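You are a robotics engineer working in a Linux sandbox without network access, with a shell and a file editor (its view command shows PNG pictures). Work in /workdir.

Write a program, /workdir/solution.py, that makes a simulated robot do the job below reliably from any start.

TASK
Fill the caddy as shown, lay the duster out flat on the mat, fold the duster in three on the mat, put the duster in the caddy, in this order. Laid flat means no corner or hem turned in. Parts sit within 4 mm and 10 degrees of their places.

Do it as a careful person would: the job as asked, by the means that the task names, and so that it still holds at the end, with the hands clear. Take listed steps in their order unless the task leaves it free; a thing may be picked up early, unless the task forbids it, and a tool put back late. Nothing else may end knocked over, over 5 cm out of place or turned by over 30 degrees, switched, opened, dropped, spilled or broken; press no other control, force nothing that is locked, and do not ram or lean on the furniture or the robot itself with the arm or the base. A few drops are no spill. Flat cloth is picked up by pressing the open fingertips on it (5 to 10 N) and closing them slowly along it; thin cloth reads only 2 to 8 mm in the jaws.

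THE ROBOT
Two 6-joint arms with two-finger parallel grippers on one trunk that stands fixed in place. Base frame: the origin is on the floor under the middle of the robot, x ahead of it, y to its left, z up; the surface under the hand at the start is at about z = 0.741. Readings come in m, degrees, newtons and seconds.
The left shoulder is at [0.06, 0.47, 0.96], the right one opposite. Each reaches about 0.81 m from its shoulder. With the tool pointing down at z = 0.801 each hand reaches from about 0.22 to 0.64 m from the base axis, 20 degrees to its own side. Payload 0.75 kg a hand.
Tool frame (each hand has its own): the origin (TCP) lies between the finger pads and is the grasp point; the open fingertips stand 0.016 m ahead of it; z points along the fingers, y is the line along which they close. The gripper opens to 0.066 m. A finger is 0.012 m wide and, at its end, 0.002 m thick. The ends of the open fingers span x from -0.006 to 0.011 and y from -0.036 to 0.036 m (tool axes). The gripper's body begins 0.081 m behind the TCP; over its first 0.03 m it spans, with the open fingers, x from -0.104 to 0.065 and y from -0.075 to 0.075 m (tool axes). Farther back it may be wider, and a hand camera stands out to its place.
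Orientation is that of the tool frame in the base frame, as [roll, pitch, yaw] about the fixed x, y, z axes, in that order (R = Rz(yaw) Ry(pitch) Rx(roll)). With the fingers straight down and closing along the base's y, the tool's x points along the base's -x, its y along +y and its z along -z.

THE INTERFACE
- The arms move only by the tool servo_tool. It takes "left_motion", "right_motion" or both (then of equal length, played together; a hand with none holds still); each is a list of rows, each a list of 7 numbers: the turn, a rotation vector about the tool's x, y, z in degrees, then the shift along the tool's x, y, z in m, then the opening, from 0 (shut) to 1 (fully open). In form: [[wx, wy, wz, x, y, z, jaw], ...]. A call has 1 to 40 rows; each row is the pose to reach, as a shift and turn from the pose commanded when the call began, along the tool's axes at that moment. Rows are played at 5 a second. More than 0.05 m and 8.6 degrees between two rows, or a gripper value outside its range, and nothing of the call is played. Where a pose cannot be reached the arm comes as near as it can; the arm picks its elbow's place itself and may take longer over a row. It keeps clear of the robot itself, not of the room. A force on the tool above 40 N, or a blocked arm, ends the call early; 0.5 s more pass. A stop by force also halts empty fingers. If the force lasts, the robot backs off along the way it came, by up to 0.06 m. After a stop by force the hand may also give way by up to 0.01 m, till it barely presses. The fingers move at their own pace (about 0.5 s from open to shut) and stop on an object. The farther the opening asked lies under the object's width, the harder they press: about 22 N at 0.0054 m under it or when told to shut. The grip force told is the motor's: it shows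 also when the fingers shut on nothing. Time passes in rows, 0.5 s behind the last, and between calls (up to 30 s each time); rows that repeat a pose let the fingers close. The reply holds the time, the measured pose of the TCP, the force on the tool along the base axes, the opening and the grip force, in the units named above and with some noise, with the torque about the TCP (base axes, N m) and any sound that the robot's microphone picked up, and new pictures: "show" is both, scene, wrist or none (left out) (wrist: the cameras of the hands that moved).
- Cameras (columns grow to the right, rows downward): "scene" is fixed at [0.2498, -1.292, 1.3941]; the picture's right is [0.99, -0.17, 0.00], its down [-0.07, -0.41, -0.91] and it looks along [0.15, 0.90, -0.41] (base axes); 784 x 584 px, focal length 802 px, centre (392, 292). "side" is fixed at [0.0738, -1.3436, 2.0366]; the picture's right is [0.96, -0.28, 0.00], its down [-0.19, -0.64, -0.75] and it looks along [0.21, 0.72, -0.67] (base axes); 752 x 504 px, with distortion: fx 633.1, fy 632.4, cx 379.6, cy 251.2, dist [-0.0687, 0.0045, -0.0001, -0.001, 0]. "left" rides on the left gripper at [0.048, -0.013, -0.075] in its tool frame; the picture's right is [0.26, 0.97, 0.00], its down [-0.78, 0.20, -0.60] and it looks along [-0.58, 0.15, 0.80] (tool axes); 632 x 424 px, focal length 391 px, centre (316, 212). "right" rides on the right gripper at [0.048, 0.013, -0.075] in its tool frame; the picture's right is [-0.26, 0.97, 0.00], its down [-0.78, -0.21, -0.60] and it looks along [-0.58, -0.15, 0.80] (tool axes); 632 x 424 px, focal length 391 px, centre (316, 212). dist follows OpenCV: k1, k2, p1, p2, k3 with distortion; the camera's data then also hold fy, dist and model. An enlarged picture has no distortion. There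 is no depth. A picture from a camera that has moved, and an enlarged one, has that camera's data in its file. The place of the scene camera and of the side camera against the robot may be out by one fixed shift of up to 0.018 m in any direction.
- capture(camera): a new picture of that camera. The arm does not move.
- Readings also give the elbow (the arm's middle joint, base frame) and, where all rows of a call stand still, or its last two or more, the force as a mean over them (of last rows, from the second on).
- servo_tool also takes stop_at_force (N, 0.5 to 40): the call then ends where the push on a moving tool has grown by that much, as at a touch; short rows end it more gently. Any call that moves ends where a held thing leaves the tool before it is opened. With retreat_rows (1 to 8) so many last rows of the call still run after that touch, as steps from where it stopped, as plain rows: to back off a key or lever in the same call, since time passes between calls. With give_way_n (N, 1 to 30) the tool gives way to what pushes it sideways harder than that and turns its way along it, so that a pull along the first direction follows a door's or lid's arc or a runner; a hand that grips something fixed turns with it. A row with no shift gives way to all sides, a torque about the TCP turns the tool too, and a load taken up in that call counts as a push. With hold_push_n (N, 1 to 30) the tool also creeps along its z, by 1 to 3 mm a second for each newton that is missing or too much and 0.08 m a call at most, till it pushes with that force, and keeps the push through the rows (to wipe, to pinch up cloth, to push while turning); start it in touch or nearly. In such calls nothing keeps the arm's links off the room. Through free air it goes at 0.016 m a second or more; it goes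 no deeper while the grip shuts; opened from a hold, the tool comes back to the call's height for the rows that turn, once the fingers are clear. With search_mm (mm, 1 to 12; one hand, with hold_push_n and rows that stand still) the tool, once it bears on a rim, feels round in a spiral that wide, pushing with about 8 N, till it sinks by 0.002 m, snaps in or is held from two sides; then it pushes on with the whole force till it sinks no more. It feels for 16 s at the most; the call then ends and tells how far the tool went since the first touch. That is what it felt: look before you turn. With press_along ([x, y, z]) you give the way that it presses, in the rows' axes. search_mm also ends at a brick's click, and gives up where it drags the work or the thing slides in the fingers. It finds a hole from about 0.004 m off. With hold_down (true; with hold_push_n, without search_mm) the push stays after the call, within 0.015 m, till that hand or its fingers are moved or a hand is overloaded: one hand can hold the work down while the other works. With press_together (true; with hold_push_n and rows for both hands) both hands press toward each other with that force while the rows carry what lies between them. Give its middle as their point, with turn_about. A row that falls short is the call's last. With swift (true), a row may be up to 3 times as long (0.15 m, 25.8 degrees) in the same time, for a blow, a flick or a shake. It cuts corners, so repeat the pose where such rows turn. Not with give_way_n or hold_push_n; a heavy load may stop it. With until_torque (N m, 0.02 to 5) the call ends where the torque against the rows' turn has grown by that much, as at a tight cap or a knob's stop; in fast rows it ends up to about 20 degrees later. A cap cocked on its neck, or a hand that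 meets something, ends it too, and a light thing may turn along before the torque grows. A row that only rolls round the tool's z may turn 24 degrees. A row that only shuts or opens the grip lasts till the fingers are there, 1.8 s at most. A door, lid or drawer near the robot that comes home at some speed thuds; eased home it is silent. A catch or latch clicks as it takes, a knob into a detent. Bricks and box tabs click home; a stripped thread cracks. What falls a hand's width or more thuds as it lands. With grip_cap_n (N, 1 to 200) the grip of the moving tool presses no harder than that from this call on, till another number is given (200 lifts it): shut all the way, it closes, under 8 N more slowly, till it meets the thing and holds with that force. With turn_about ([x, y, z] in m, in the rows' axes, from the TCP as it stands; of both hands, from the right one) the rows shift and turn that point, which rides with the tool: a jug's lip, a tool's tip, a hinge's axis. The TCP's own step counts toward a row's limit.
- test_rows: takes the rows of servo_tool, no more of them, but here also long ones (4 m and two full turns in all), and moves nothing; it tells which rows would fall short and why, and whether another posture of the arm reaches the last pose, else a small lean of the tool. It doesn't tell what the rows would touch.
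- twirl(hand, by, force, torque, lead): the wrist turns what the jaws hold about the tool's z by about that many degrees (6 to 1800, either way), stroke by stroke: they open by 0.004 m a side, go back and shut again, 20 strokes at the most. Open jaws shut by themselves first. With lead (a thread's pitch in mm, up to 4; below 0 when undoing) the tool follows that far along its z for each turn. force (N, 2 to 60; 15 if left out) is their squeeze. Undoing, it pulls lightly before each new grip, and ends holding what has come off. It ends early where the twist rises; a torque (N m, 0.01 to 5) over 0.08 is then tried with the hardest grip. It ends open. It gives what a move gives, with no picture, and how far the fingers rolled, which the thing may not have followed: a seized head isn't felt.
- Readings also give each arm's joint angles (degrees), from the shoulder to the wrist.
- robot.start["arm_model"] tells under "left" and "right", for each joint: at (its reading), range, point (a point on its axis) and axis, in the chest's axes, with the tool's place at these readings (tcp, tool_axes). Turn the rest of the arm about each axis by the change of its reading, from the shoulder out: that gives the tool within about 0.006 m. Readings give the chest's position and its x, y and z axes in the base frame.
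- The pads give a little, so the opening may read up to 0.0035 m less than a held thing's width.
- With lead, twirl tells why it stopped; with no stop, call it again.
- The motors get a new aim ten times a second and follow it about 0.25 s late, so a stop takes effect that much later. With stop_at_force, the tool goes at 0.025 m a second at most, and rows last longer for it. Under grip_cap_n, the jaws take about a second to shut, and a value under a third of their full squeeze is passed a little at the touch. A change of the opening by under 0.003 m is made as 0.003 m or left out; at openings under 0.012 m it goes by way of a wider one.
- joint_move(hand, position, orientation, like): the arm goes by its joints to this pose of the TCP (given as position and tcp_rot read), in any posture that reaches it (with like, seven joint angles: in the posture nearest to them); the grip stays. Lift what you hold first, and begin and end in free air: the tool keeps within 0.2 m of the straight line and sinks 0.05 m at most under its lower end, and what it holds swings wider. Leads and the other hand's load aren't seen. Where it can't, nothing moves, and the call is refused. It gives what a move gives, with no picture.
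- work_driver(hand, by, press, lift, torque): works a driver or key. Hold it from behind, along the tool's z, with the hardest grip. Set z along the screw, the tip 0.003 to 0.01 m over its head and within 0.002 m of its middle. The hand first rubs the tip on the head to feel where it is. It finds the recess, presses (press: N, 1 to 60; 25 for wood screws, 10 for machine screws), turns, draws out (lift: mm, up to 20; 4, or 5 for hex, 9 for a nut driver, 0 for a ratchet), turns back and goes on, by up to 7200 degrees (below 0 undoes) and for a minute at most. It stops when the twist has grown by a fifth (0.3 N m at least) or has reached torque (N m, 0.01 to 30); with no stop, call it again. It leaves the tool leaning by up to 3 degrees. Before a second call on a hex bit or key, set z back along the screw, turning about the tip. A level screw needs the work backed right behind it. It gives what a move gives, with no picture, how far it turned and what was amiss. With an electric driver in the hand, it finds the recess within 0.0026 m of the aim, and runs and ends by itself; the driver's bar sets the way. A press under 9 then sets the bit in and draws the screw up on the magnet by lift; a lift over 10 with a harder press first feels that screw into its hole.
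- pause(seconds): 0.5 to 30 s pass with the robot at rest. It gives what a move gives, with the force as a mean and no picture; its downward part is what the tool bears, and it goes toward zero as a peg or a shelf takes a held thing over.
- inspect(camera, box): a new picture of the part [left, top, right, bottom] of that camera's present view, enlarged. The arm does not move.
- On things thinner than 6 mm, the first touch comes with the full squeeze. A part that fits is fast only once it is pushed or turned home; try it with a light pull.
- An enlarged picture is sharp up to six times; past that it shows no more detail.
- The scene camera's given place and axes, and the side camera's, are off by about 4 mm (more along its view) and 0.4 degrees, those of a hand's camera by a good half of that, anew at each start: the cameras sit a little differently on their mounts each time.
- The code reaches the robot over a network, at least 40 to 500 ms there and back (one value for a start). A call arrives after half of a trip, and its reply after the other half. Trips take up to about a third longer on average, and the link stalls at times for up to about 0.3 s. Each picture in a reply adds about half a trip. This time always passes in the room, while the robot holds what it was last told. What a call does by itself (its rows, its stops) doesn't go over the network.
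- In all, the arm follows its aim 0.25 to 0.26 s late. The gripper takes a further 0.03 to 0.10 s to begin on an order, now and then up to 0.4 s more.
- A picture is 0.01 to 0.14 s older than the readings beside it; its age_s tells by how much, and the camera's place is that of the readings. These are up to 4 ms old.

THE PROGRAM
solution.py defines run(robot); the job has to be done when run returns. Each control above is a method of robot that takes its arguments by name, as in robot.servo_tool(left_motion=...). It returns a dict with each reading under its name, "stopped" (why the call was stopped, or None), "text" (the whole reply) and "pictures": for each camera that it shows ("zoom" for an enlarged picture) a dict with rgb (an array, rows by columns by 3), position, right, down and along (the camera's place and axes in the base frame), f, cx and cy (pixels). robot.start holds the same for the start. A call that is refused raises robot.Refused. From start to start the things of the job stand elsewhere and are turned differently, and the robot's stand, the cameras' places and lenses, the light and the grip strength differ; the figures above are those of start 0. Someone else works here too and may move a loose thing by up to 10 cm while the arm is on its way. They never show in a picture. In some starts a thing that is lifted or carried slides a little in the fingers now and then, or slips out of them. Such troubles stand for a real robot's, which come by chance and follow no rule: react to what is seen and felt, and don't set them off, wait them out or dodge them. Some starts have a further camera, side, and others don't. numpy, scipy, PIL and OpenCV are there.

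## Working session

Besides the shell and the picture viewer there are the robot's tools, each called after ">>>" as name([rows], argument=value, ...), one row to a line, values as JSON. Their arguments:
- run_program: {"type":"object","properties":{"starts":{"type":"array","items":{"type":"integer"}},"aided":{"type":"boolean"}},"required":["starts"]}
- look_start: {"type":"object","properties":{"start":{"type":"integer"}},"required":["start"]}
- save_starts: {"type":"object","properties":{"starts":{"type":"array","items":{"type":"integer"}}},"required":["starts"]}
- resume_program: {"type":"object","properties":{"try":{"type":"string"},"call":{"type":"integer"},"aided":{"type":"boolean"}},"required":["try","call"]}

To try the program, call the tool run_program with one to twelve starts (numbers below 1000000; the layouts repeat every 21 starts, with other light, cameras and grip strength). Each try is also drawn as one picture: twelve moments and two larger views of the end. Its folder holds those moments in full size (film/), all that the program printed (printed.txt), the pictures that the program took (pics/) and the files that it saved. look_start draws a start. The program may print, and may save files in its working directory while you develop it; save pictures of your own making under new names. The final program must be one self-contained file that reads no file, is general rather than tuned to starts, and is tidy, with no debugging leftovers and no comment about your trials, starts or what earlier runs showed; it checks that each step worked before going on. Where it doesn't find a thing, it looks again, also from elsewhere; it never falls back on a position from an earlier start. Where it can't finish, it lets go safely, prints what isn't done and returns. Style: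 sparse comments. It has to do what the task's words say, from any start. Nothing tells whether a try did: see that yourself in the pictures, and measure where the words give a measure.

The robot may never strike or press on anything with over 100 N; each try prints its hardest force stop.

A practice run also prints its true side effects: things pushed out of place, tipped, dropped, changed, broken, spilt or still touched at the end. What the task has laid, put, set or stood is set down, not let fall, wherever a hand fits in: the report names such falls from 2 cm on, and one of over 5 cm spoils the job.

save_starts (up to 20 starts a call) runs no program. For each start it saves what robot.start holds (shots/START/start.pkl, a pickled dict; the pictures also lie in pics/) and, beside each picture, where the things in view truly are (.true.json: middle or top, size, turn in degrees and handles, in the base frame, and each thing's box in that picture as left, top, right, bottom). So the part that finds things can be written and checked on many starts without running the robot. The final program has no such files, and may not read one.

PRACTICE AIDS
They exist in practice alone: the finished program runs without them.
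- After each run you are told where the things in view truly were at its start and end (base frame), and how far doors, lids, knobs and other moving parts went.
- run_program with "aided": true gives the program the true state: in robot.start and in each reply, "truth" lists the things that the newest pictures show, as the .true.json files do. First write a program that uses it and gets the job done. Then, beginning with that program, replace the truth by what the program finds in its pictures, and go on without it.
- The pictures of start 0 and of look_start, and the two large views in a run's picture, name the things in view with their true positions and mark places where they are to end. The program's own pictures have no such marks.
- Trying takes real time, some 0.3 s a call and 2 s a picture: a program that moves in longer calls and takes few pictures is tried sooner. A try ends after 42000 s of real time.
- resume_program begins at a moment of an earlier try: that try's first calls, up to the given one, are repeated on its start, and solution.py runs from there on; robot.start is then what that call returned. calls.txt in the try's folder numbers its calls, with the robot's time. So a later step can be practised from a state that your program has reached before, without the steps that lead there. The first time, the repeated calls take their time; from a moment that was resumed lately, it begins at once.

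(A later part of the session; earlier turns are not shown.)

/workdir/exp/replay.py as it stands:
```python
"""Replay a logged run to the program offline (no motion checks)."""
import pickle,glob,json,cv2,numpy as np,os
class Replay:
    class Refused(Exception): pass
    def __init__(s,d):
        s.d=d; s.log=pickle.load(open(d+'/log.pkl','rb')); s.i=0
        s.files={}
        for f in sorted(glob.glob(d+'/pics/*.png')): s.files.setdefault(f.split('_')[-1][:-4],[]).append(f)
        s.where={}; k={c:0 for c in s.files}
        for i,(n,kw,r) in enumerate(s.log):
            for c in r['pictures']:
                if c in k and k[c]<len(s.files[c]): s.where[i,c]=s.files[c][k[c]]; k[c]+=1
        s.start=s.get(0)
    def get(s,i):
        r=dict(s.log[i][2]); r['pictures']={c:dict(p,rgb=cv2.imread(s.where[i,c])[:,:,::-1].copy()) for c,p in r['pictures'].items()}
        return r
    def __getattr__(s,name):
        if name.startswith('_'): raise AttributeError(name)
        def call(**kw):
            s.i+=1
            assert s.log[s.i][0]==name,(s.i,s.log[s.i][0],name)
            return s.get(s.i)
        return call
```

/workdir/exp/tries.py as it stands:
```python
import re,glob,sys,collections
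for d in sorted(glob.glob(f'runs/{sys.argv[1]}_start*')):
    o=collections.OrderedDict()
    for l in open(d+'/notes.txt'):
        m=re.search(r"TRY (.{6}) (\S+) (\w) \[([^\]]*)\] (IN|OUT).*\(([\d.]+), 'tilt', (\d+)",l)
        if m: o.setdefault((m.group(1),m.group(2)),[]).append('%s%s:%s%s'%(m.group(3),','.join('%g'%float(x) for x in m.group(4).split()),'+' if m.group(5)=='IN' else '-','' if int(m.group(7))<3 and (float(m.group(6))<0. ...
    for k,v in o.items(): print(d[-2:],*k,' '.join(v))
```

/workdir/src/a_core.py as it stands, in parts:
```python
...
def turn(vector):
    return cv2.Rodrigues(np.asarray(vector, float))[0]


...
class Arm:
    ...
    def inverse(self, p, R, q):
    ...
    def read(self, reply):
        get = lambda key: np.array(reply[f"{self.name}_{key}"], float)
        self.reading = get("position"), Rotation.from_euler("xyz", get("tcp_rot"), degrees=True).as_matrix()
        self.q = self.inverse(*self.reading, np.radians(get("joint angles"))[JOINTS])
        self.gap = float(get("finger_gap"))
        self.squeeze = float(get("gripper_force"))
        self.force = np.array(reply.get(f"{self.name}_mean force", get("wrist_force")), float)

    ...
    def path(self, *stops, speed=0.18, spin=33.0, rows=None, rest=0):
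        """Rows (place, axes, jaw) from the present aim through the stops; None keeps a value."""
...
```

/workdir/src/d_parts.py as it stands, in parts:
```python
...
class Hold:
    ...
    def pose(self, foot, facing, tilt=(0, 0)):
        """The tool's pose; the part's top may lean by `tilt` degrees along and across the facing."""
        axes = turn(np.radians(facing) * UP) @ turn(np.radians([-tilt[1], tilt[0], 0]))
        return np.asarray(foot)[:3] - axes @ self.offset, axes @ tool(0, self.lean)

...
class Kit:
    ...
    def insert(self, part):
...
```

View /workdir/start0/pics/000_side.png

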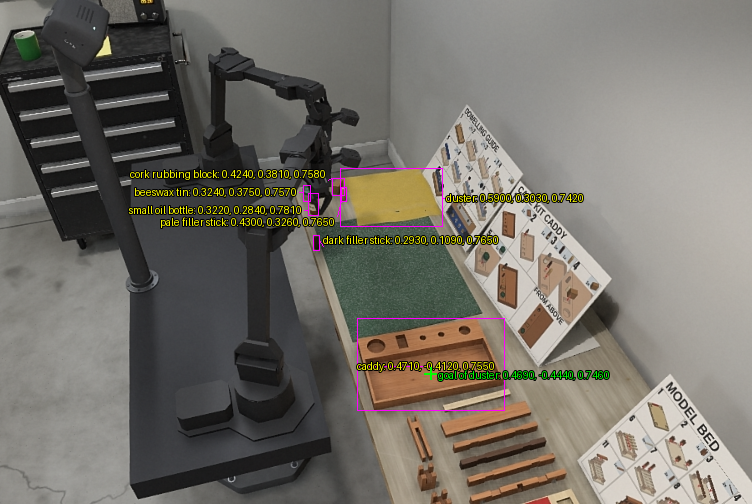

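```bash
cd /workdir && cat exp/pics.py exp/rv.py && cat runs/016_start1/notes.txt | tail -45 && ls runs/016_start1/pics | grep png | tr '\n' ' '
```

```text
"""pics.py out cols width crop(l,t,r,b|-) run:callidx[:cam] ..."""
import sys; sys.path.insert(0,'/workdir/exp')
from replay import *; from tools import montage
R={}; ims=[]; lab=[]
for a in sys.argv[5:]:
    run,idx=a.split(':'); r=R.get(run) or R.setdefault(run,Replay('runs/'+run.replace('_','_start')))
    for i in idx.split(','):
        f=[v for k,v in r.where.items() if k[0]==int(i)][0]; im=cv2.imread(f)
        if sys.argv[4]!='-': l,t,rr,b=map(int,sys.argv[4].split(',')); im=im[t:b,l:rr]
        ims.append(im); lab.append(f'{run}:{i}')
montage(ims,sys.argv[1],int(sys.argv[2]),int(sys.argv[3]),lab)
"""Recorded views with the run's calibration."""
import sys,glob,pickle,importlib.util,numpy as np,cv2,os
sys.path.insert(0,'/workdir/exp'); from replay import Replay; from tools import montage
spec=importlib.util.spec_from_file_location('solution','/workdir/solution.py'); M=importlib.util.module_from_spec(spec); sys.modules['solution']=M; spec.loader.exec_module(M)
M.say=lambda *a:None
class T: start={}; truth=[]
M.TAP=T
class RV:
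    def __init__(s,run):
        s.d='/workdir/runs/'+run.replace('_','_start'); s.R=Replay(s.d); o=M.load(glob.glob(s.d+'/ck_survey*')[0]); s.rig,s.kit=o[:2]
        s.gauge=np.r_[s.kit.mat[:2]-[t for l in s.R.log[:19] for t in l[2].get('truth',[]) if t['name']=='mat' and 'top' in t][0]['top'][:2],0] if 'truth' in s.R.log[0][2] else np.zeros(3)
    def shots(s,cam=None): return [k[0] for k in s.R.where if k[0]>18 and (cam is None or k[1]==cam)]
    def view(s,i):
        j=i
        while 'left_position' not in s.R.log[j][2]: j-=1
        for a in s.rig.arms: a.read(s.R.log[j][2])
        (c,p),=s.R.get(i)['pictures'].items()
        return s.rig.view(s.R.log[i][1]['camera'],p)
    def sight(s,i): return M.Sight(s.view(i))
    def truth(s,i,name,key=None):
        for j in range(i,-1,-1):
            for t in s.R.log[j][2].get('truth',[]):
                if t['name']==name and (key is None or key in t): return t
def bgr(v): return np.ascontiguousarray(np.clip(v.rgb,0,255).astype(np.uint8)[:,:,::-1])
def dots(im,v,P,c=(0,0,255),r=1):
    for u in v.project(P): cv2.circle(im,tuple(np.clip(u*8,-1e5,1e5).round().astype(int)),r*8,c,-1,cv2.LINE_AA,3)
[20 t=26] see 0.484 1.0 [0.2278 0.2188] [([0.468, 0.256]), ([0.635, 0.302]), ([0.645, 0.358]), ([0.631, 0.47 ]), ([0.419, 0.473])]
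[20 t=26]  duster [[0.413, 0.481, 0.741], [0.462, 0.261, 0.746], [0.633, 0.311, 0.742], [0.626, 0.48, 0.742]] 0.51 0.786
[22 t=29] corner [0.4677 0.2555] 62 [(([-0.001, 0.002]), 60)]
[28 t=37] pinch [(0.0012, 20.7)]
[29 t=40] carried [(0.0012, ([-11., 17., 3.]))]
[32 t=44] view left -16.3
[32 t=44] view right -9.2
[35 t=47] see 0.798 1.0 [0.2768 0.2739] [([0.368, -0.096]), ([0.568, 0.221]), ([0.301, 0.164])]
[35 t=47]  duster [[0.296, 0.166, 0.749], [0.369, -0.097, 0.752], [0.57, 0.047, 0.744], [0.565, 0.228, 0.746]] 0.82 0.776
[37 t=51] corner [0.301 0.1638] -33 [(([-0., -0.]), -29)]
[38 t=51] corner [0.3681 -0.0959] 60 [(([0.003, -0.005]), 68)]
[43 t=63] pinch [(0.0016, 21.1), (0.0016, 21.2)]
[44 t=67] carried [(0.0016, ([-19., 12., -7.])), (0.0016, ([-18., -10., -6.]))]
[45 t=72] carried [(0.0016, ([8., -9., -6.])), (0.0016, ([7., 8., -7.]))]
[48 t=75] view left -5.8
[48 t=75] view right -0.9
[51 t=79] see 0.966 1.0 [0.2881 0.2822] [([0.285, -0.129]), ([0.552, -0.138]), ([0.552, 0.135]), ([0.276, 0.138])]
[51 t=79]  duster [[0.273, 0.141, 0.749], [0.28, -0.132, 0.758], [0.552, -0.135, 0.747], [0.551, 0.143, 0.744]] 0.99 0.758
[53 t=83] corner [0.2764 0.1375] -44 [(([-0., 0.]), -42)]
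[54 t=83] corner [0.2851 -0.1293] 42 [(([-0.006, -0.003]), 41)]
[61 t=97] STOPPED stopped in row 3 (left hand): the held thing left the tool; the commanded pose is now the measured one
[62 t=98] pinch [(0.0, 16.4), (0.0014, 21.1)]
[65 t=100] corner [0.2759 0.1376] -43 [(([-0.003, -0.006]), -41)]
[70 t=107] pinch [(0.0018, 20.6)]
[71 t=108] carried [(0.0016, ([6., -8., -8.])), (0.0014, ([-1., -1., -7.]))]
[72 t=111] carried [(0.0016, ([-14., 11., -1.])), (0.0014, ([-13., -10., -1.]))]
[73 t=111] top duster [[0.474, 0.125, 0.914], [0.472, -0.113, 0.916], [0.534, -0.118, 0.746], [0.515, 0.161, 0.744]] 0.34 0.916
[74 t=113] carried [(0.0016, ([-16., 10., 2.])), (0.0014, ([-9., -5., 2.]))]
[75 t=113] out duster [[0.545, 0.126, 0.845], [0.546, -0.115, 0.84], [0.534, -0.117, 0.745], [0.515, 0.161, 0.744]] 0.45 0.845
[76 t=116] carried [(0.0016, ([4., -3., 5.])), (0.0014, ([4., 1., 4.]))]
[79 t=120] view left 2.0
[79 t=120] view right 2.0
[82 t=124] see 0.334 1.0 [0.2963 0.0982] [([0.453, -0.132]), ([0.542, -0.129]), ([0.526, 0.164]), ([0.445, 0.151])]
[82 t=124]  duster [[0.433, 0.138, 0.756], [0.449, -0.122, 0.756], [0.534, -0.116, 0.744], [0.513, 0.161, 0.744]] 0.35 0.763
[83 t=124] folded duster [[0.433, 0.138, 0.756], [0.449, -0.122, 0.756], [0.534, -0.116, 0.744], [0.513, 0.161, 0.744]] 0.35 0.763
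[91 t=134] pinch [(0.0083, 21.0)]
[92 t=137] STOPPED stopped in row 12 (right hand): the force on the tool passed its limit at 40 N (the readings are from after the stop); the commanded pose is now the m
[93 t=139] carried [(0.0083, ([1., 1., -7.]))]
[94 t=144] carried [(0.0083, ([1., 1., -1.]))]
[95 t=146] carried [(0.0083, ([-11., -0., -4.]))]
[96 t=146] above duster [[0.618, -0.391, 0.798], [0.549, -0.379, 0.999], [0.55, -0.415, 0.817], [0.534, -0.409, 0.749]] 0.13 1.039
[97 t=151] carried [(0.0083, ([3., -1., 4.]))]
[100 t=155] view right 4.5
[102 t=157] end duster [[0.55, -0.461, 0.747], [0.313, -0.352, 0.769], [0.476, -0.412, 0.747], [0.53, -0.402, 0.748]] 0.4 0.811
[102 t=157] end
000_left.png 000_right.png 000_scene.png 000_side.png 002_left.png 003_right.png 005_left.png 007_right.png 009_left.png 010_right.png 013_left.png 014_right.png 016_left.png 017_right.png 020_left.png 021_right.png 024_left.png 026_left.png 041_left.png 042_right.png 044_left.png 045_right.png 062_left.png 063_right.png 065_left.png 066_right.png 079_left.png 089_zoom.png 092_zoom.png 099_left.png 100_right.png 101_zoom.png 117_zoom.png 124_right.png 
```

```bash
cd /workdir && python3 exp/pics.py /tmp/m.png 3 520 - 016_1:73,75,80,83,96,102 && sed -n 88,102p runs/016_start1/calls.txt | cut -c1-200
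```

```text
Traceback (most recent call last):
  File "/workdir/exp/pics.py", line 8, in <module>
    f=[v for k,v in r.where.items() if k[0]==int(i)][0]; im=cv2.imread(f)
      ~~~~~~~~~~~~~~~~~~~~~~~~~~~~~~~~~~~~~~~~~~~~~~^^^
IndexError: list index out of range
```

View /tmp/m.png

```text
The path /tmp/m.png does not exist. Please provide a valid path.
```

```bash
cd /workdir && python3 exp/pics.py /tmp/m.png 3 520 - 016_1:73,75,81,83,96,102 ; sed -n 88,102p runs/016_start1/calls.txt | cut -c1-200
```

```text
88 131.4 s servo_tool
89 132.2 s servo_tool
90 132.9 s servo_tool
91 134.1 s servo_tool
92 137.2 s servo_tool
93 139.4 s servo_tool
94 143.6 s servo_tool
95 146.0 s servo_tool
96 146.1 s inspect
97 150.9 s servo_tool
98 151.8 s servo_tool
99 153.8 s servo_tool
100 155.0 s servo_tool
101 157.1 s servo_tool
102 157.2 s capture
```

View /tmp/m.png

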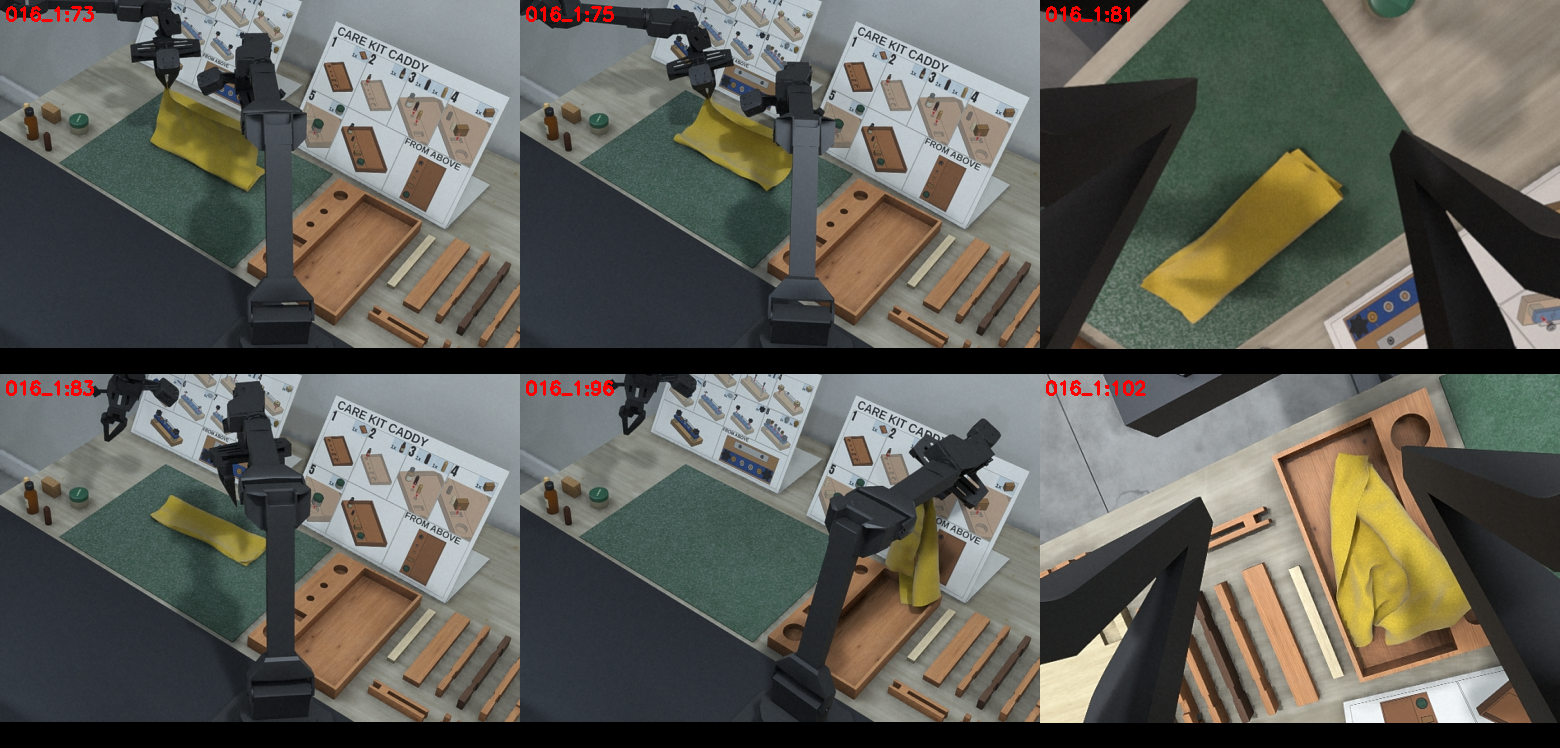

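```bash
cd /workdir && grep -l search_mm exp/*.py runs/*/solution.py 2>/dev/null | head; grep -n search_mm exp/*.py | cut -c1-260; cat exp/mock.py; python3 exp/tries.py 016 | cut -c1-260 | head -40
```

```text
exp/mock.py
runs/015_start1/solution.py
runs/015_start13/solution.py
runs/015_start16/solution.py
runs/015_start17/solution.py
runs/015_start19/solution.py
runs/015_start2/solution.py
runs/015_start20/solution.py
runs/015_start21/solution.py
runs/015_start3/solution.py
exp/mock.py:57:                    if not 'search_mm' in kw: q=sys._getframe(2).f_locals['plans'][b][sys._getframe(2).f_locals['first']:][:40][-1][2] if 'plans' in sys._getframe(2).f_locals else sys._getframe(1).f_locals['plans'][b][sys._getframe(1).f_locals['
"""Kinematic stand-in with a painter's renderer: mock.py run START"""
import sys,os,pickle,numpy as np,importlib.util,cv2,gc,time
sys.path.insert(0,'/workdir/exp'); from replay import Replay
from scipy.spatial.transform import Rotation as Rot
N=['small oil bottle','dark filler stick','pale filler stick','cork rubbing block','beeswax tin']
COL=dict(amber=(105,58,22),grey=(66,67,69),dark=(60,42,33),tan=(170,135,88),lid=(60,119,90))
class Mock:
    class Refused(Exception): pass
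    def __init__(s,d,M):
        s.R=Replay(d); s.start=s.R.start; s.n=18; s.M=M; s.last=s.start; s.pics=dict(s.start['pictures']); s.rig=None; s.shots=0
        s.arms={k:M.Arm(k,s.start) for k in('left','right')}; s.T={}
        for l in s.R.log[:19]:
            for t in l[2].get('truth',[]): s.T[t['name']+('/top' if 'top' in t else '')]=t
        s.mat=np.array(s.T['mat/top']['top']); s.held={}; s.drops=0; s.calls=0
        s.parts={p:[np.r_[s.T[n]['centre'][:2],0.74],M.turn(np.radians(s.T[n]['yaw'])*M.UP)] for p,n in zip(M.PARTS,N)}
        s.caddy=np.r_[s.T['caddy']['centre'][:2],0.77,s.T['caddy']['yaw']+90]; s.cloth=np.array(s.T['duster']['own_corners']); s.cloth[:,2]=0.747
    def render(s,name):
        M=s.M; a=s.arms[name]; p,R=a.reading; C=R@a.eye[1]
        pic=dict(s.pics[name],position=p+R@a.eye[0],right=C[:,0],down=C[:,1],along=C[:,2]); v=s.rig.view(name,pic)
        im=np.full((424,632,3),(182,173,151),np.uint8)
        def fill(P,c):
            P=P[((P-v.c)@v.C[:,2])>0.01]
            if len(P)>2: cv2.fillConvexPoly(im,cv2.convexHull(np.clip(v.project(P)*8,-1e5,1e5).round().astype(np.int32)),c,cv2.LINE_AA,3)
        dense=lambda P:np.vstack([np.linspace(a,b,12) for a,b in zip(P,np.roll(P,1,0))])
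        fill(dense(M.slab(M.MAT_HALF,0.743,centre=s.mat[:2])),(80,105,85)); fill(dense(M.placed(M.slab(M.CADDY_HALF,0),s.caddy)),(198,143,98))
        fill(dense(M.placed(M.slab(M.TRAY_HALF,0,centre=M.TRAY),s.caddy)),(130,90,58))
        for q in M.PARTS: fill(M.placed(M.drum(q.width/2,0,centre=q.socket) if q.round else M.slab(q.half[::-1],0,centre=q.socket),s.caddy),(80,52,33))
        fill(dense(s.cloth),(199,172,60))
        for q,(c,A) in sorted(s.parts.items(),key=lambda x:-np.linalg.norm(x[1][0]-v.c)):
            for P,m in q.pieces:
                W=P@A.T+c
                if c[2]<0.76 and np.linalg.norm(c[:2]-M.placed(M.at(q.socket,0),s.caddy)[:2])<0.005: W[:,2]=np.maximum(W[:,2],0.77)
                fill(W,COL[m[0]])
        for side in(1,-1): fill(v.tool[0]+(M.FINGER*[0.85,0.9,1]+[0,v.gap/2+0.001,-0.001])*[1,side,1]@v.tool[1].T,(25,25,25))
        s.shots+=1; cv2.imwrite(f'{s.shots:03d}.jpg',im[:,:,::-1])
        return dict(pic,rgb=np.clip(im/s.rig.gain[name],0,255).astype(np.uint8))
    def __getattr__(s,name):
        M=s.M
        def call(**kw):
            if s.R.i<s.n:
                r=getattr(s.R,name)(**kw); s.pics.update(r['pictures'])
                if 'time' in r:
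                    s.last=r
                    for a in s.arms.values(): a.read(r)
                return r
            s.rig=s.rig or [o for o in gc.get_objects() if isinstance(o,M.Rig)][0]; s.calls+=1
            r=dict(s.last,stopped=None,pictures={}); dt=0.8
            if name=='inspect': return dict(r,pictures={'zoom':s.pics[kw['camera']]})
            if name=='capture': return dict(r,pictures={kw['camera']:s.render(kw['camera']) if kw['camera'] in s.arms else s.pics[kw['camera']]})
            released=[]
            for k,a in s.arms.items():
                rows=kw.get(k+'_motion'); b=getattr(s.rig,k)
                if rows:
                    assert len(rows)<=40 and np.isfinite(rows).all(); dt=0.8+0.2*len(rows)
                    p0,R0=b.told; q=a.q
                    for y in rows: q=a.inverse(p0+R0@y[3:6],R0@M.turn(np.radians(y[:3])),q)
                    if not 'search_mm' in kw: q=sys._getframe(2).f_locals['plans'][b][sys._getframe(2).f_locals['first']:][:40][-1][2] if 'plans' in sys._getframe(2).f_locals else sys._getframe(1).f_locals['plans'][b][sys._getframe(1).f_locals['first']:][:40][-1][2]
                    assert (q>a.limits[:,0]).all() and (q<a.limits[:,1]).all(),('limits',k,np.degrees(q))
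                    p,R=a.forward(q); P,A=a.forward(q+b.offset); gap=y[6]*0.066; h=s.held.get(k)
                    if h and gap>h[3]+0.003:
                        released.append(s.held.pop(k)); h=None
                    if not h and gap<0.005 and a.gap>0.01:
                        for part,(c,B) in s.parts.items():
                            l=B.T@(P+A@M.PAD-c)
                            if np.linalg.norm(l[:2])<0.013 and 0<l[2]<part.height+0.005: h=s.held[k]=(part,A.T@(c-P),A.T@B,np.ptp(part.solid@B.T@A[:,1]) if not part.round else part.width)
                        if not h and P[2]<0.775: h=s.held[k]=('cloth',0,0,0.002)
                    if h:
                        gap=max(gap,h[3])
                        if h[0]!='cloth': s.parts[h[0]]=[P+A@h[1],A@h[2]]
                    r[k+'_position']=p; r[k+'_tcp_rot']=Rot.from_matrix(R).as_euler('xyz',degrees=True); r[k+'_joint angles']=np.insert(np.degrees(q),2,0)
                    r[k+'_finger_gap']=gap; r[k+'_gripper_force']=25*(y[6]<0.01); r[k+'_wrist_force']=r[k+'_mean force']=[0,0,13]; a.read(r)
            if any(h[0]=='cloth' for h in released):
                s.drops+=1; x0=s.mat[0]-0.165; y=max(0,s.mat[1]-0.065); box=lambda xa,xb,ya,yb:np.array([[xa,yb,.747],[xa,ya,.747],[xb,ya,.747],[xb,yb,.747]])
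                P=s.rig.right.aim[0]
                s.cloth=box(x0+.07,x0+.33,y-.09,y+.17) if s.drops==1 else M.placed(M.slab((0.14,0.047),-0.02,centre=M.TRAY),s.caddy) if P[1]<-0.25 else box(.44,.535,y-.14,y+.14) if P[0]>0.42 else box(x0,x0+.28,y-.14,y+.14)
            r['time']=s.last['time']+dt; s.last=r; return r
        return call
if __name__=='__main__':
    d=os.path.abspath(sys.argv[1]); t='/tmp/mock/x_start'+(sys.argv[2] if len(sys.argv)>2 else d.split('start')[-1]); os.system(f'rm -rf {t}; mkdir -p {t}'); os.chdir(t); open('notes.txt','w')
    spec=importlib.util.spec_from_file_location('solution','/workdir/solution.py'); M=importlib.util.module_from_spec(spec); sys.modules['solution']=M; spec.loader.exec_module(M)
    t0=time.time(); m=Mock(d,M); M.run(m); print(''.join(open('notes.txt').readlines()[-2:])[-800:],'calls',m.calls,'shots',m.shots,'sim',round(m.last['time']),'cpu',round(time.time()-t0))
22 oil bo 0.0 T0,0:+ P0,0:+ T-2.5,0:+ P-1.5,0:-(-4,7°) T0,-2.5:+(-14,7°) P0,-1.5:+
22 dark s 0.0 T0,0:+ P0,0:+ T-2.5,0:+ P-1.5,0:- T0,-2.5:+ P0,-1.5:+
22 pale s 0.0 T0,0:+ P0,0:+ T-2.5,0:+ P-1.5,0:+ T0,-2.5:+ P0,-1.5:+
22 cork b 0.0 T0,0:+ P0,0:+ T-2.5,0:+ P-1.5,0:+ T0,-2.5:- P0,-1.5:-(-16,0°) T0,0:+
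22 beeswa 0.0 T0,0:+ P0,0:+ T-2.5,0:+ P-1.5,0:+ T0,-2.5:+ P0,-1.5:+
25 oil bo 23.0 P0,0:- T0,0:+ P1.5,0:- T2.5,0:+ P0,1.5:- T0,2.5:+
25 dark s 9.0 P0,0:- T0,0:+ P1.5,0:- T2.5,0:+ P0,1.5:- T0,2.5:+
25 pale s 1.0 P0,0:- T0,0:+ P1.5,0:- T2.5,0:+ P0,1.5:+ T0,2.5:- T0,0:+
25 cork b 2.0 P0,0:- T0,0:- P1.5,0:- T2.5,0:- P0,1.5:- T0,2.5:- T0,0:- P0,0:- T1.5,0:- T-1.5,0:-
25 beeswa 2.0 P0,0:+ T0,0:- P1.5,0:+(-19,19°) T2.5,0:+(-21,28°) P0,1.5:+(-21,26°) T0,2.5:+(-21,26°)
34 oil bo 10.0 T0,0:+ P0,0:+ T-2.5,0:+ P-1.5,0:+ T0,-2.5:+ P0,-1.5:+
34 dark s 1.0 T0,0:+ P0,0:-(-1,3°) T-2.5,0:+ P-1.5,0:- T0,-2.5:+(-16,3°) P0,-1.5:- T0,0:+
34 pale s 2.0 T0,0:+ P0,0:- T-2.5,0:+ P-1.5,0:+ T0,-2.5:+ P0,-1.5:-(-1,5°) T0,0:+(-16,4°)
34 cork b 5.0 T0,0:+ P0,0:- T-2.5,0:+ P-1.5,0:+ T0,-2.5:+ P0,-1.5:+
34 beeswa 2.0 T0,0:+ P0,0:+ T-2.5,0:+(-17,24°) P-1.5,0:+(-17,24°) T0,-2.5:+(-17,24°) P0,-1.5:-(-17,26°) T0,0:+(-17,26°)
36 oil bo 10.0 T0,0:- P0,0:+ T-2.5,0:- P-1.5,0:+ T0,-2.5:- P0,-1.5:- T0,0:- P0,0:+
36 dark s 0.0 T0,0:+ P0,0:- T-2.5,0:- P-1.5,0:-(-1,3°) T0,-2.5:-(0,3°) P0,-1.5:-(-1,6°) T0,0:-(-2,7°) P0,0:-(-2,7°) T1.5,0:+(-12,8°)
36 pale s 1.0 T0,0:+ P0,0:+ T-2.5,0:+ P-1.5,0:-(-1,4°) T0,-2.5:-(0,5°) P0,-1.5:+(-16,5°)
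36 cork b 1.0 T0,0:- P0,0:+ T-2.5,0:- P-1.5,0:+ T0,-2.5:- P0,-1.5:+
36 beeswa 1.0 T0,0:+ P0,0:+ T-2.5,0:+ P-1.5,0:+ T0,-2.5:+ P0,-1.5:+
37 oil bo 23.0 P0,0:- T0,0:- P1.5,0:- T2.5,0:- P0,1.5:- T0,2.5:- T0,0:+
37 dark s 11.0 P0,0:- T0,0:+ P1.5,0:- T2.5,0:+(-16,3°) P0,1.5:- T0,2.5:+
37 pale s 8.0 P0,0:+ T0,0:+ P1.5,0:+ T2.5,0:+ P0,1.5:- T0,2.5:+
37 cork b 8.0 P0,0:+ T0,0:+ P1.5,0:+ T2.5,0:+ P0,1.5:+ T0,2.5:+(-16,3°)
37 beeswa 8.0 P0,0:- T0,0:+ P1.5,0:+ T2.5,0:+ P0,1.5:+ T0,2.5:+
39 oil bo 8.0 P0,0:+ T0,0:+ P1.5,0:+ T2.5,0:- P0,1.5:+ T0,2.5:+
39 dark s 1.0 P0,0:+ T0,0:+ P1.5,0:+ T2.5,0:+ P0,1.5:+ T0,2.5:+
39 pale s 1.0 P0,0:+ T0,0:- P1.5,0:+ T2.5,0:- P0,1.5:+ T0,2.5:+
39 cork b 1.0 P0,0:+ T0,0:+ P1.5,0:- T2.5,0:- P0,1.5:- T0,2.5:+
39 beeswa 0.0 P0,0:+(-16,3°) T0,0:+(-16,3°) P1.5,0:-(-3,3°) T2.5,0:+ P0,1.5:+ T0,2.5:+
```

```bash
cd /workdir && for s in 22 37 36; do grep TRY runs/016_start$s/notes.txt | grep ' T ' | cut -c1-270 | head -8; done; grep -h "offset\|local caddy" runs/016_start37/notes.txt | cut -c1-170 | head -24
```

```text
[57 t=78] TRY oil bo 0.0 T [0. 0.] IN a(-2.0,3.1,-0.9|-4) b(0.7,1.9,2.4|4) c(-0.8,5.2,-1.4|14) s(-0.6,-0.5,-3.1|2) u(-0.8,-2.7,-9.1|2) d(-0.6,-2.9,-15.4|8) d(-0.4,-2.9,-15.5|15) (0.754, 'tilt', 0, '')
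[83 t=107] TRY oil bo 0.0 T [-2.5 0. ] IN a(-1.1,2.6,-1.2|-4) b(0.5,1.3,4.8|2) c(1.7,6.3,-1.2|10) s(0.3,-0.8,-3.9|-0) u(-0.7,-2.6,-9.3|1) d(-0.4,-2.8,-15.8|14) d(1.2,-2.3,-15.7|19) (0.754, 'tilt', 0, '')
[108 t=135] TRY oil bo 0.0 T [0. -2.5] IN a(-1.6,2.5,-0.6|-4) b(1.4,0.8,4.2|4) c(1.6,4.5,-2.9|7) s(-0.7,-0.6,-6.6|2) u(-0.7,-2.8,-9.3|2) d(-0.2,-3.0,-11.5|20) d(0.6,-2.6,-12.3|17) (0.756, 'tilt', 7, '')
[165 t=201] TRY dark s 0.0 T [0. 0.] IN a(-4.6,2.1,-2.4|-4) b(1.2,1.9,-0.7|2) c(-1.2,3.5,-1.4|6) s(-0.5,0.3,-2.5|2) u(-0.5,-1.2,-3.2|4) d(0.7,-0.9,-8.6|4) d(1.3,-0.7,-13.4|6) d(1.6,-0.8,-17.4|7) d(2.1,-0.8,-17.5|12) (0.754, 'tilt', 0, '')
[190 t=228] TRY dark s 0.0 T [-2.5 0. ] IN a(-1.1,1.4,0.4|-2) b(-1.3,0.7,-1.4|4) c(-0.4,4.0,-0.0|9) s(1.0,0.4,-0.6|3) u(2.2,-0.4,-3.1|2) d(3.8,0.2,-8.3|3) d(4.0,0.0,-15.0|4) d(5.9,0.8,-17.6|11) d(7.8,1.7,-17.9|14) (0.754, 'tilt', 0, '')
[212 t=252] TRY dark s 0.0 T [0. -2.5] IN a(-1.5,1.7,-1.8|-3) b(-0.8,2.0,-0.1|5) c(-0.1,2.6,-1.5|6) s(0.5,2.4,-2.2|5) u(0.8,-0.8,-3.6|2) d(2.4,-0.5,-9.2|3) d(2.2,-0.5,-15.5|5) d(4.0,-0.1,-17.5|12) d(5.8,0.6,-17.7|13) (0.754, 'tilt', 2, '')
[265 t=316] TRY pale s 0.0 T [0. 0.] IN a(-3.3,1.7,-1.8|-4) b(-0.3,2.1,0.8|6) c(-1.6,2.8,-1.9|6) s(-1.3,-0.1,-3.2|2) u(-1.4,-3.3,-4.6|1) d(-0.2,-1.9,-10.1|5) d(0.7,-2.6,-15.6|6) d(0.8,-2.5,-16.1|15) (0.754, 'tilt', 1, '')
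[289 t=342] TRY pale s 0.0 T [-2.5 0. ] IN a(-2.2,2.6,-1.2|-4) b(-0.7,0.9,1.6|5) c(-1.0,2.4,0.7|9) s(0.5,0.2,-0.3|4) u(1.1,-0.9,-3.9|3) d(1.9,-0.5,-8.8|4) d(3.5,-0.1,-14.5|5) d(5.1,-0.1,-16.5|14) d(6.8,0.4,-16.4|17) (0.754, 'tilt', 0, '')
[61 t=94] TRY oil bo 23.0 T [0. 0.] OUT a(-0.8,0.3,-2.6|2) b(-2.2,0.4,-3.9|-1) c(-0.5,5.4,-0.7|5) s(-1.4,-0.3,-3.8|-4) u(0.7,-1.1,-0.7|3) d(2.3,-0.2,-0.1|4) (0.769, 'tilt', 1, '')
[79 t=117] TRY oil bo 23.0 T [2.5 0. ] OUT a(-1.0,-1.2,-1.8|1) b(0.3,1.0,0.2|4) c(-0.6,6.2,0.6|10) s(-2.2,4.6,-1.2|0) u(-0.6,-1.0,-1.2|5) d(2.7,0.1,-0.9|8) (0.768, 'tilt', 1, '')
[99 t=143] TRY oil bo 23.0 T [0. 2.5] OUT a(-0.5,0.2,-2.0|2) b(-1.7,0.0,-6.4|-2) c(-0.7,5.9,1.2|2) s(0.1,-2.6,1.3|-6) u(0.6,-2.5,0.4|0) d(2.0,-0.9,0.5|2) (0.769, 'tilt', 1, '')
[111 t=159] TRY oil bo 23.0 T [0. 0.] IN a(-0.9,-0.4,-3.0|1) b(-0.9,0.5,-1.6|-0) c(-0.7,6.4,-0.6|5) s(-1.0,-0.2,-3.7|-4) u(-0.5,-2.3,-5.4|2) d(-0.7,-2.3,-12.2|2) d(-0.1,-2.1,-15.0|6) d(2.8,-1.1,-15.2|7) (0.754, 'tilt', 0, '')
[156 t=224] TRY dark s 11.0 T [0. 0.] IN a(-1.0,-0.4,0.1|-2) b(1.5,1.1,4.2|4) c(0.9,4.1,-0.4|12) s(1.0,2.6,-1.7|9) u(-0.8,-1.7,-10.7|3) d(0.7,-1.5,-15.6|11) d(4.1,-0.1,-16.0|14) (0.754, 'tilt', 0, '')
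[175 t=249] TRY dark s 11.0 T [2.5 0. ] IN a(-1.0,-0.6,0.1|-2) b(1.5,0.8,4.2|2) c(-1.2,3.9,-2.0|12) s(-0.8,3.4,-2.3|9) u(-2.1,-1.4,-12.9|1) d(0.6,-1.0,-17.2|16) d(3.8,0.0,-17.9|14) (0.754, 'tilt', 3, '')
[196 t=276] TRY dark s 11.0 T [0. 2.5] IN a(-0.7,-0.3,-0.4|-3) b(-0.1,0.4,-0.1|-0) c(-0.6,3.5,-0.4|10) s(-0.2,3.4,-0.5|4) u(1.7,-2.6,-3.7|3) d(2.2,-2.4,-10.6|3) d(3.0,-2.7,-17.7|4) d(4.7,-2.1,-17.9|11) (0.754, 'tilt', 2, '')
[247 t=348] TRY pale s 8.0 T [0. 0.] IN a(-0.8,0.2,-1.0|-4) b(-1.1,0.6,0.1|-2) c(-0.3,3.3,-1.2|12) s(0.7,0.2,-1.6|4) u(-0.5,-1.1,-8.7|2) d(0.6,-0.7,-15.6|13) d(4.2,0.7,-15.7|11) (0.754, 'tilt', 0, '')
[56 t=71] TRY oil bo 10.0 T [0. 0.] OUT a(-2.2,1.2,-3.4|0) b(-1.6,0.1,-5.8|2) c(-0.2,6.2,0.6|4) s(-1.2,-1.4,-2.4|-1) u(1.1,-2.1,-0.8|1) d(3.9,-1.3,-0.6|2) (0.774, 'tilt', 0, '')
[78 t=93] TRY oil bo 10.0 T [-2.5 0. ] OUT a(1.9,1.1,-0.3|0) b(-5.1,-0.4,-9.0|-5) c(2.4,7.1,3.3|4) s(0.1,-1.2,-1.0|-1) u(3.2,-1.1,3.2|2) d(4.1,-0.1,5.9|0) (0.78, 'tilt', 1, '')
[100 t=115] TRY oil bo 10.0 T [0. -2.5] OUT a(-0.7,0.4,-3.2|-0) b(-0.8,0.5,-2.1|0) c(-1.5,6.7,-2.4|4) s(-1.1,0.5,-4.6|1) u(0.7,-2.4,-2.9|1) d(1.3,-1.4,-6.4|3) d(5.4,-1.0,-5.5|6) (0.769, 'tilt', 1, '')
[118 t=133] TRY oil bo 10.0 T [0. 0.] OUT a(1.1,-0.5,-1.3|0) b(-4.9,0.0,-10.3|-4) c(0.4,6.6,1.8|3) s(-0.1,-1.8,-1.7|-1) u(3.5,-1.7,3.6|0) d(4.4,-0.8,4.9|2) (0.779, 'tilt', 1, '')
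[172 t=192] TRY dark s 0.0 T [0. 0.] IN a(-1.3,4.4,0.5|0) b(-0.2,1.6,0.3|4) c(-2.8,3.3,-3.7|11) s(-1.1,0.8,-4.7|7) u(-0.3,-1.3,-6.1|5) d(-0.7,-1.2,-14.9|6) d(-1.1,-1.2,-20.6|11) d(-0.3,-1.0,-21.2|16) (0.754, 'tilt', 0, '')
[190 t=210] TRY dark s 0.0 T [-2.5 0. ] OUT a(-1.3,1.5,0.6|-1) b(-1.8,1.8,-3.6|3) c(-0.9,2.9,-3.8|5) s(-0.2,-0.8,-3.9|4) u(0.6,-5.3,-4.7|3) d(3.7,-4.5,-5.0|9) (0.77, 'tilt', 1, '')
[209 t=228] TRY dark s 0.0 T [0. -2.5] OUT a(-0.3,2.6,-1.6|3) b(-1.9,0.6,-1.5|4) c(-1.4,3.6,-3.0|6) s(-0.8,1.0,-3.0|5) u(0.1,-3.4,-3.1|3) d(2.1,-3.6,-3.6|9) (0.77, 'tilt', 3, '')
[228 t=247] TRY dark s 0.0 T [0. 0.] OUT a(0.5,2.5,0.7|4) b(-1.7,1.2,-2.9|5) c(-2.1,3.7,-2.7|9) s(-1.5,1.0,-2.7|6) u(-0.7,-2.4,-4.4|3) d(2.4,-2.2,-5.1|10) (0.768, 'tilt', 7, '')
[25 t=40] offset 7.0 -11 [-2.2706 0. -37.1739]
[42 t=69] offset 23.0 55 [-1.4981 0. -39.6073]
[46 t=74] local caddy 0.54 [0.8 1. 0. -0.3] ('TRUE', ([2., 1.]), 'z', 0, 0.788, 'tilt', 0, '')
[54 t=84] local caddy 0.58 [-0.2 0.2 0. -0.1] ('TRUE', ([2., 1.]), 'z', 1, 0.79, 'tilt', 1, '')
[64 t=97] local caddy 0.59 [1. -0.4 0. -0.5] ('TRUE', ([2., 1.]), 'z', 1, 0.791, 'tilt', 1, '')
[72 t=107] local caddy 0.58 [-0.2 0.2 0. -0.1] ('TRUE', ([3., 0.]), 'z', 1, 0.791, 'tilt', 1, '')
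[82 t=120] local caddy 0.57 [5. 0.4 0. 0.1] ('TRUE', ([2., 1.]), 'z', 1, 0.791, 'tilt', 1, '')
[92 t=132] local caddy 0.59 [0. 0.2 0. 0. ] ('TRUE', ([2., 1.]), 'z', 1, 0.791, 'tilt', 1, '')
[102 t=146] local caddy 0.6 [0.2 -0.2 0. 0. ] ('TRUE', ([2., 1.]), 'z', 1, 0.791, 'tilt', 1, '')
[123 t=175] offset 7.0 -18 [0.6801 0. -36.7581]
[136 t=198] offset 11.0 55 [-1.532 0. -35.8754]
[140 t=203] local caddy 0.59 [2.2 -1.4 0. -0.7] ('TRUE', ([5., 1.]), 'z', 1, 0.789, 'tilt', 0, '')
[148 t=212] local caddy 0.59 [1.8 -0.6 0. 1.3] ('TRUE', ([4., 1.]), 'z', 0, 0.791, 'tilt', 0, '')
[159 t=228] local caddy 0.62 [-0.8 -0.2 0. -0.3] ('TRUE', ([4., 1.]), 'z', 0, 0.792, 'tilt', 0, '')
[167 t=237] local caddy 0.59 [-1.2 0.6 0. -1.2] ('TRUE', ([5., 1.]), 'z', 0, 0.792, 'tilt', 1, '')
[178 t=253] local caddy 0.61 [0.4 -0.4 0. -0.4] ('TRUE', ([5., 0.]), 'z', -1, 0.794, 'tilt', 2, '')
[187 t=263] local caddy 0.6 [1.8 -0.8 0. 1.3] ('TRUE', ([4., 1.]), 'z', -1, 0.793, 'tilt', 2, '')
[210 t=294] offset 7.0 -1 [-2.5857 0. -37.2822]
[223 t=318] offset 8.0 55 [-1.9944 0. -35.282 ]
[227 t=322] local caddy 0.57 [1.6 1.4 0. -0.4] ('TRUE', ([3., 0.]), 'z', 1, 0.79, 'tilt', 0, '')
[239 t=336] local caddy 0.56 [-0.6 -0.2 0. -0.4] ('TRUE', ([2., -0.]), 'z', 1, 0.792, 'tilt', 0, '')
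[250 t=352] local caddy 0.55 [4.2 0.6 0. 1.1] ('TRUE', ([3., -0.]), 'z', 1, 0.791, 'tilt', 0, '')
[263 t=367] local caddy 0.56 [-0.8 0. 0. -1. ] ('TRUE', ([3., 1.]), 'z', 1, 0.791, 'tilt', 0, '')
[274 t=383] local caddy 0.58 [2. 0.4 0. -0.1] ('TRUE', ([4., 0.]), 'z', -1, 0.795, 'tilt', 2, '')
```

```bash
cd /workdir && cat > exp/t_lag.py <<'E'
import sys; sys.path.insert(0,'/workdir/exp'); from rv import *
import re
for run in sys.argv[1:]:
    r=RV(run); a=r.rig.right; log=r.R.log; a.read(log[0][2]); told=a.reading; out={}
    for i,(n,kw,rep) in enumerate(log):
        if n!='servo_tool': continue
        if 'right_motion' in kw:
            y=np.array(kw['right_motion'][-1]); told=(told[0]+told[1]@y[3:6],told[1]@M.turn(np.radians(y[:3])))
        a.read(rep)
        if rep['stopped'] and 'right_motion' in kw: told=a.reading
        out[i]=(np.degrees(a.inverse(*told,a.q)),np.degrees(a.q),a.pose[0][2],a.force[2])
    L=[l for l in open(r.d+'/notes.txt') if 'TRY' in l and ' IN ' in l and ' P ' in l]
    for l in L[::2]:
        i=int(l[1:].split()[0]); n=l.count(' d(')+3
        print(l.split()[3],' '.join('%.2f/%.2f'%(out[k][1][1]-out[k-1 if k-1 in out else k][1][1],out[k][0][1]-out[k][1][1]) for k in range(i-n,i)),'| elbow',' '.join('%.2f'%(out[k][0][2]-out[k][1][2]) for k in range(i-n,i)))
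E
python3 exp/t_lag.py 016_22 016_36 016_39
```

```text
oil 0.00/-2.00 -0.02/-1.21 -0.01/-0.45 0.59/0.87 0.90/0.62 0.36/0.91 0.04/1.39 | elbow 0.08 0.01 -0.21 -0.33 -0.26 -0.01 0.09
dark 0.00/0.52 0.42/0.56 0.46/0.39 0.70/0.43 0.69/0.40 0.63/0.55 0.29/1.00 0.01/1.31 | elbow 0.04 -0.03 0.16 0.31 0.18 0.08 0.10 -0.15
pale 0.00/-0.60 0.09/0.47 0.55/0.46 0.73/0.46 0.84/0.37 0.75/0.44 0.09/1.11 | elbow 0.18 0.12 0.23 0.20 0.12 0.25 0.22
pale 0.00/0.45 0.32/0.57 0.64/0.43 0.53/0.82 0.86/0.57 0.81/0.60 0.18/1.29 | elbow -0.56 0.17 0.15 0.09 0.18 0.12 0.14
cork 0.00/-1.25 0.36/0.94 0.98/0.60 0.95/0.70 1.05/0.51 0.96/0.80 0.09/1.64 | elbow 0.09 -0.17 0.07 0.31 0.33 -0.44 -0.45
beeswa 0.00/-1.30 0.73/0.38 0.36/0.36 0.96/0.31 0.67/0.68 0.97/0.57 0.63/0.85 0.12/1.43 | elbow 0.18 0.32 0.48 0.37 0.25 0.17 0.34 -0.02
oil 0.00/0.39 0.13/-0.52 -0.38/-2.51 0.23/0.40 0.67/0.29 0.47/0.22 0.37/0.45 -0.02/0.82 | elbow -0.47 0.72 0.60 0.09 0.40 0.56 0.54 0.59
oil 0.00/-0.04 0.12/-0.53 -0.96/-2.41 0.24/0.00 0.35/0.35 0.22/0.25 0.58/0.15 0.07/0.45 0.29/0.48 | elbow 0.13 1.19 0.38 0.51 0.30 0.85 -0.13 0.23 0.53
pale 0.00/0.48 0.07/0.27 0.15/0.47 0.68/0.35 0.49/0.44 1.00/0.29 0.78/0.34 0.29/0.75 0.19/1.00 | elbow -0.51 0.16 0.23 0.46 0.37 -0.20 -0.38 -0.41 -0.50
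cork 0.00/-0.29 0.09/0.52 0.45/0.49 0.94/0.40 0.84/0.47 0.95/0.58 0.47/1.02 0.15/1.40 | elbow 0.24 0.30 0.22 0.31 0.41 -0.63 -0.58 -0.59
beeswa 0.00/0.60 0.54/0.58 0.36/0.65 1.14/0.51 0.99/0.67 0.19/1.53 | elbow 0.12 0.31 0.14 0.13 0.10 0.23
beeswa 0.00/0.43 0.16/0.63 0.80/0.52 0.93/0.63 1.05/0.59 0.35/1.25 0.24/1.59 | elbow -0.41 0.32 0.37 0.27 0.28 0.40 -0.26
oil 0.00/0.38 0.75/0.31 0.10/0.29 0.58/0.38 0.60/0.27 0.56/0.19 0.06/0.96 | elbow -0.82 -0.77 -0.19 0.12 -0.26 0.61 -0.81
oil 0.00/0.22 0.21/0.27 0.19/0.20 0.43/0.39 0.73/0.27 0.09/0.70 0.04/1.00 | elbow -0.85 -0.86 -0.03 -0.34 -0.14 -0.28 -0.12
dark 0.00/0.26 0.54/0.21 0.04/0.20 0.60/0.48 0.28/0.67 0.36/0.70 0.00/1.22 | elbow -0.59 -0.31 -0.12 -0.10 -0.06 -0.13 -0.17
pale 0.00/0.54 0.40/0.54 0.47/0.31 0.66/0.39 0.68/0.40 0.43/0.55 0.21/0.92 0.02/1.18 | elbow -0.93 -0.12 0.31 0.32 0.28 0.24 0.40 0.08
pale 0.00/0.48 0.07/0.13 0.45/0.57 0.38/0.60 0.05/0.82 0.68/0.47 0.64/0.36 0.57/0.30 0.30/0.58 | elbow -0.90 -0.20 -1.01 -0.25 -0.52 -0.33 0.04 0.22 0.22
beeswa 0.00/-1.09 0.59/0.85 0.80/0.78 0.75/0.90 0.39/1.26 1.02/0.80 0.43/1.33 0.06/1.92 | elbow 0.23 0.25 0.45 0.50 0.25 0.13 0.43 -0.77
```

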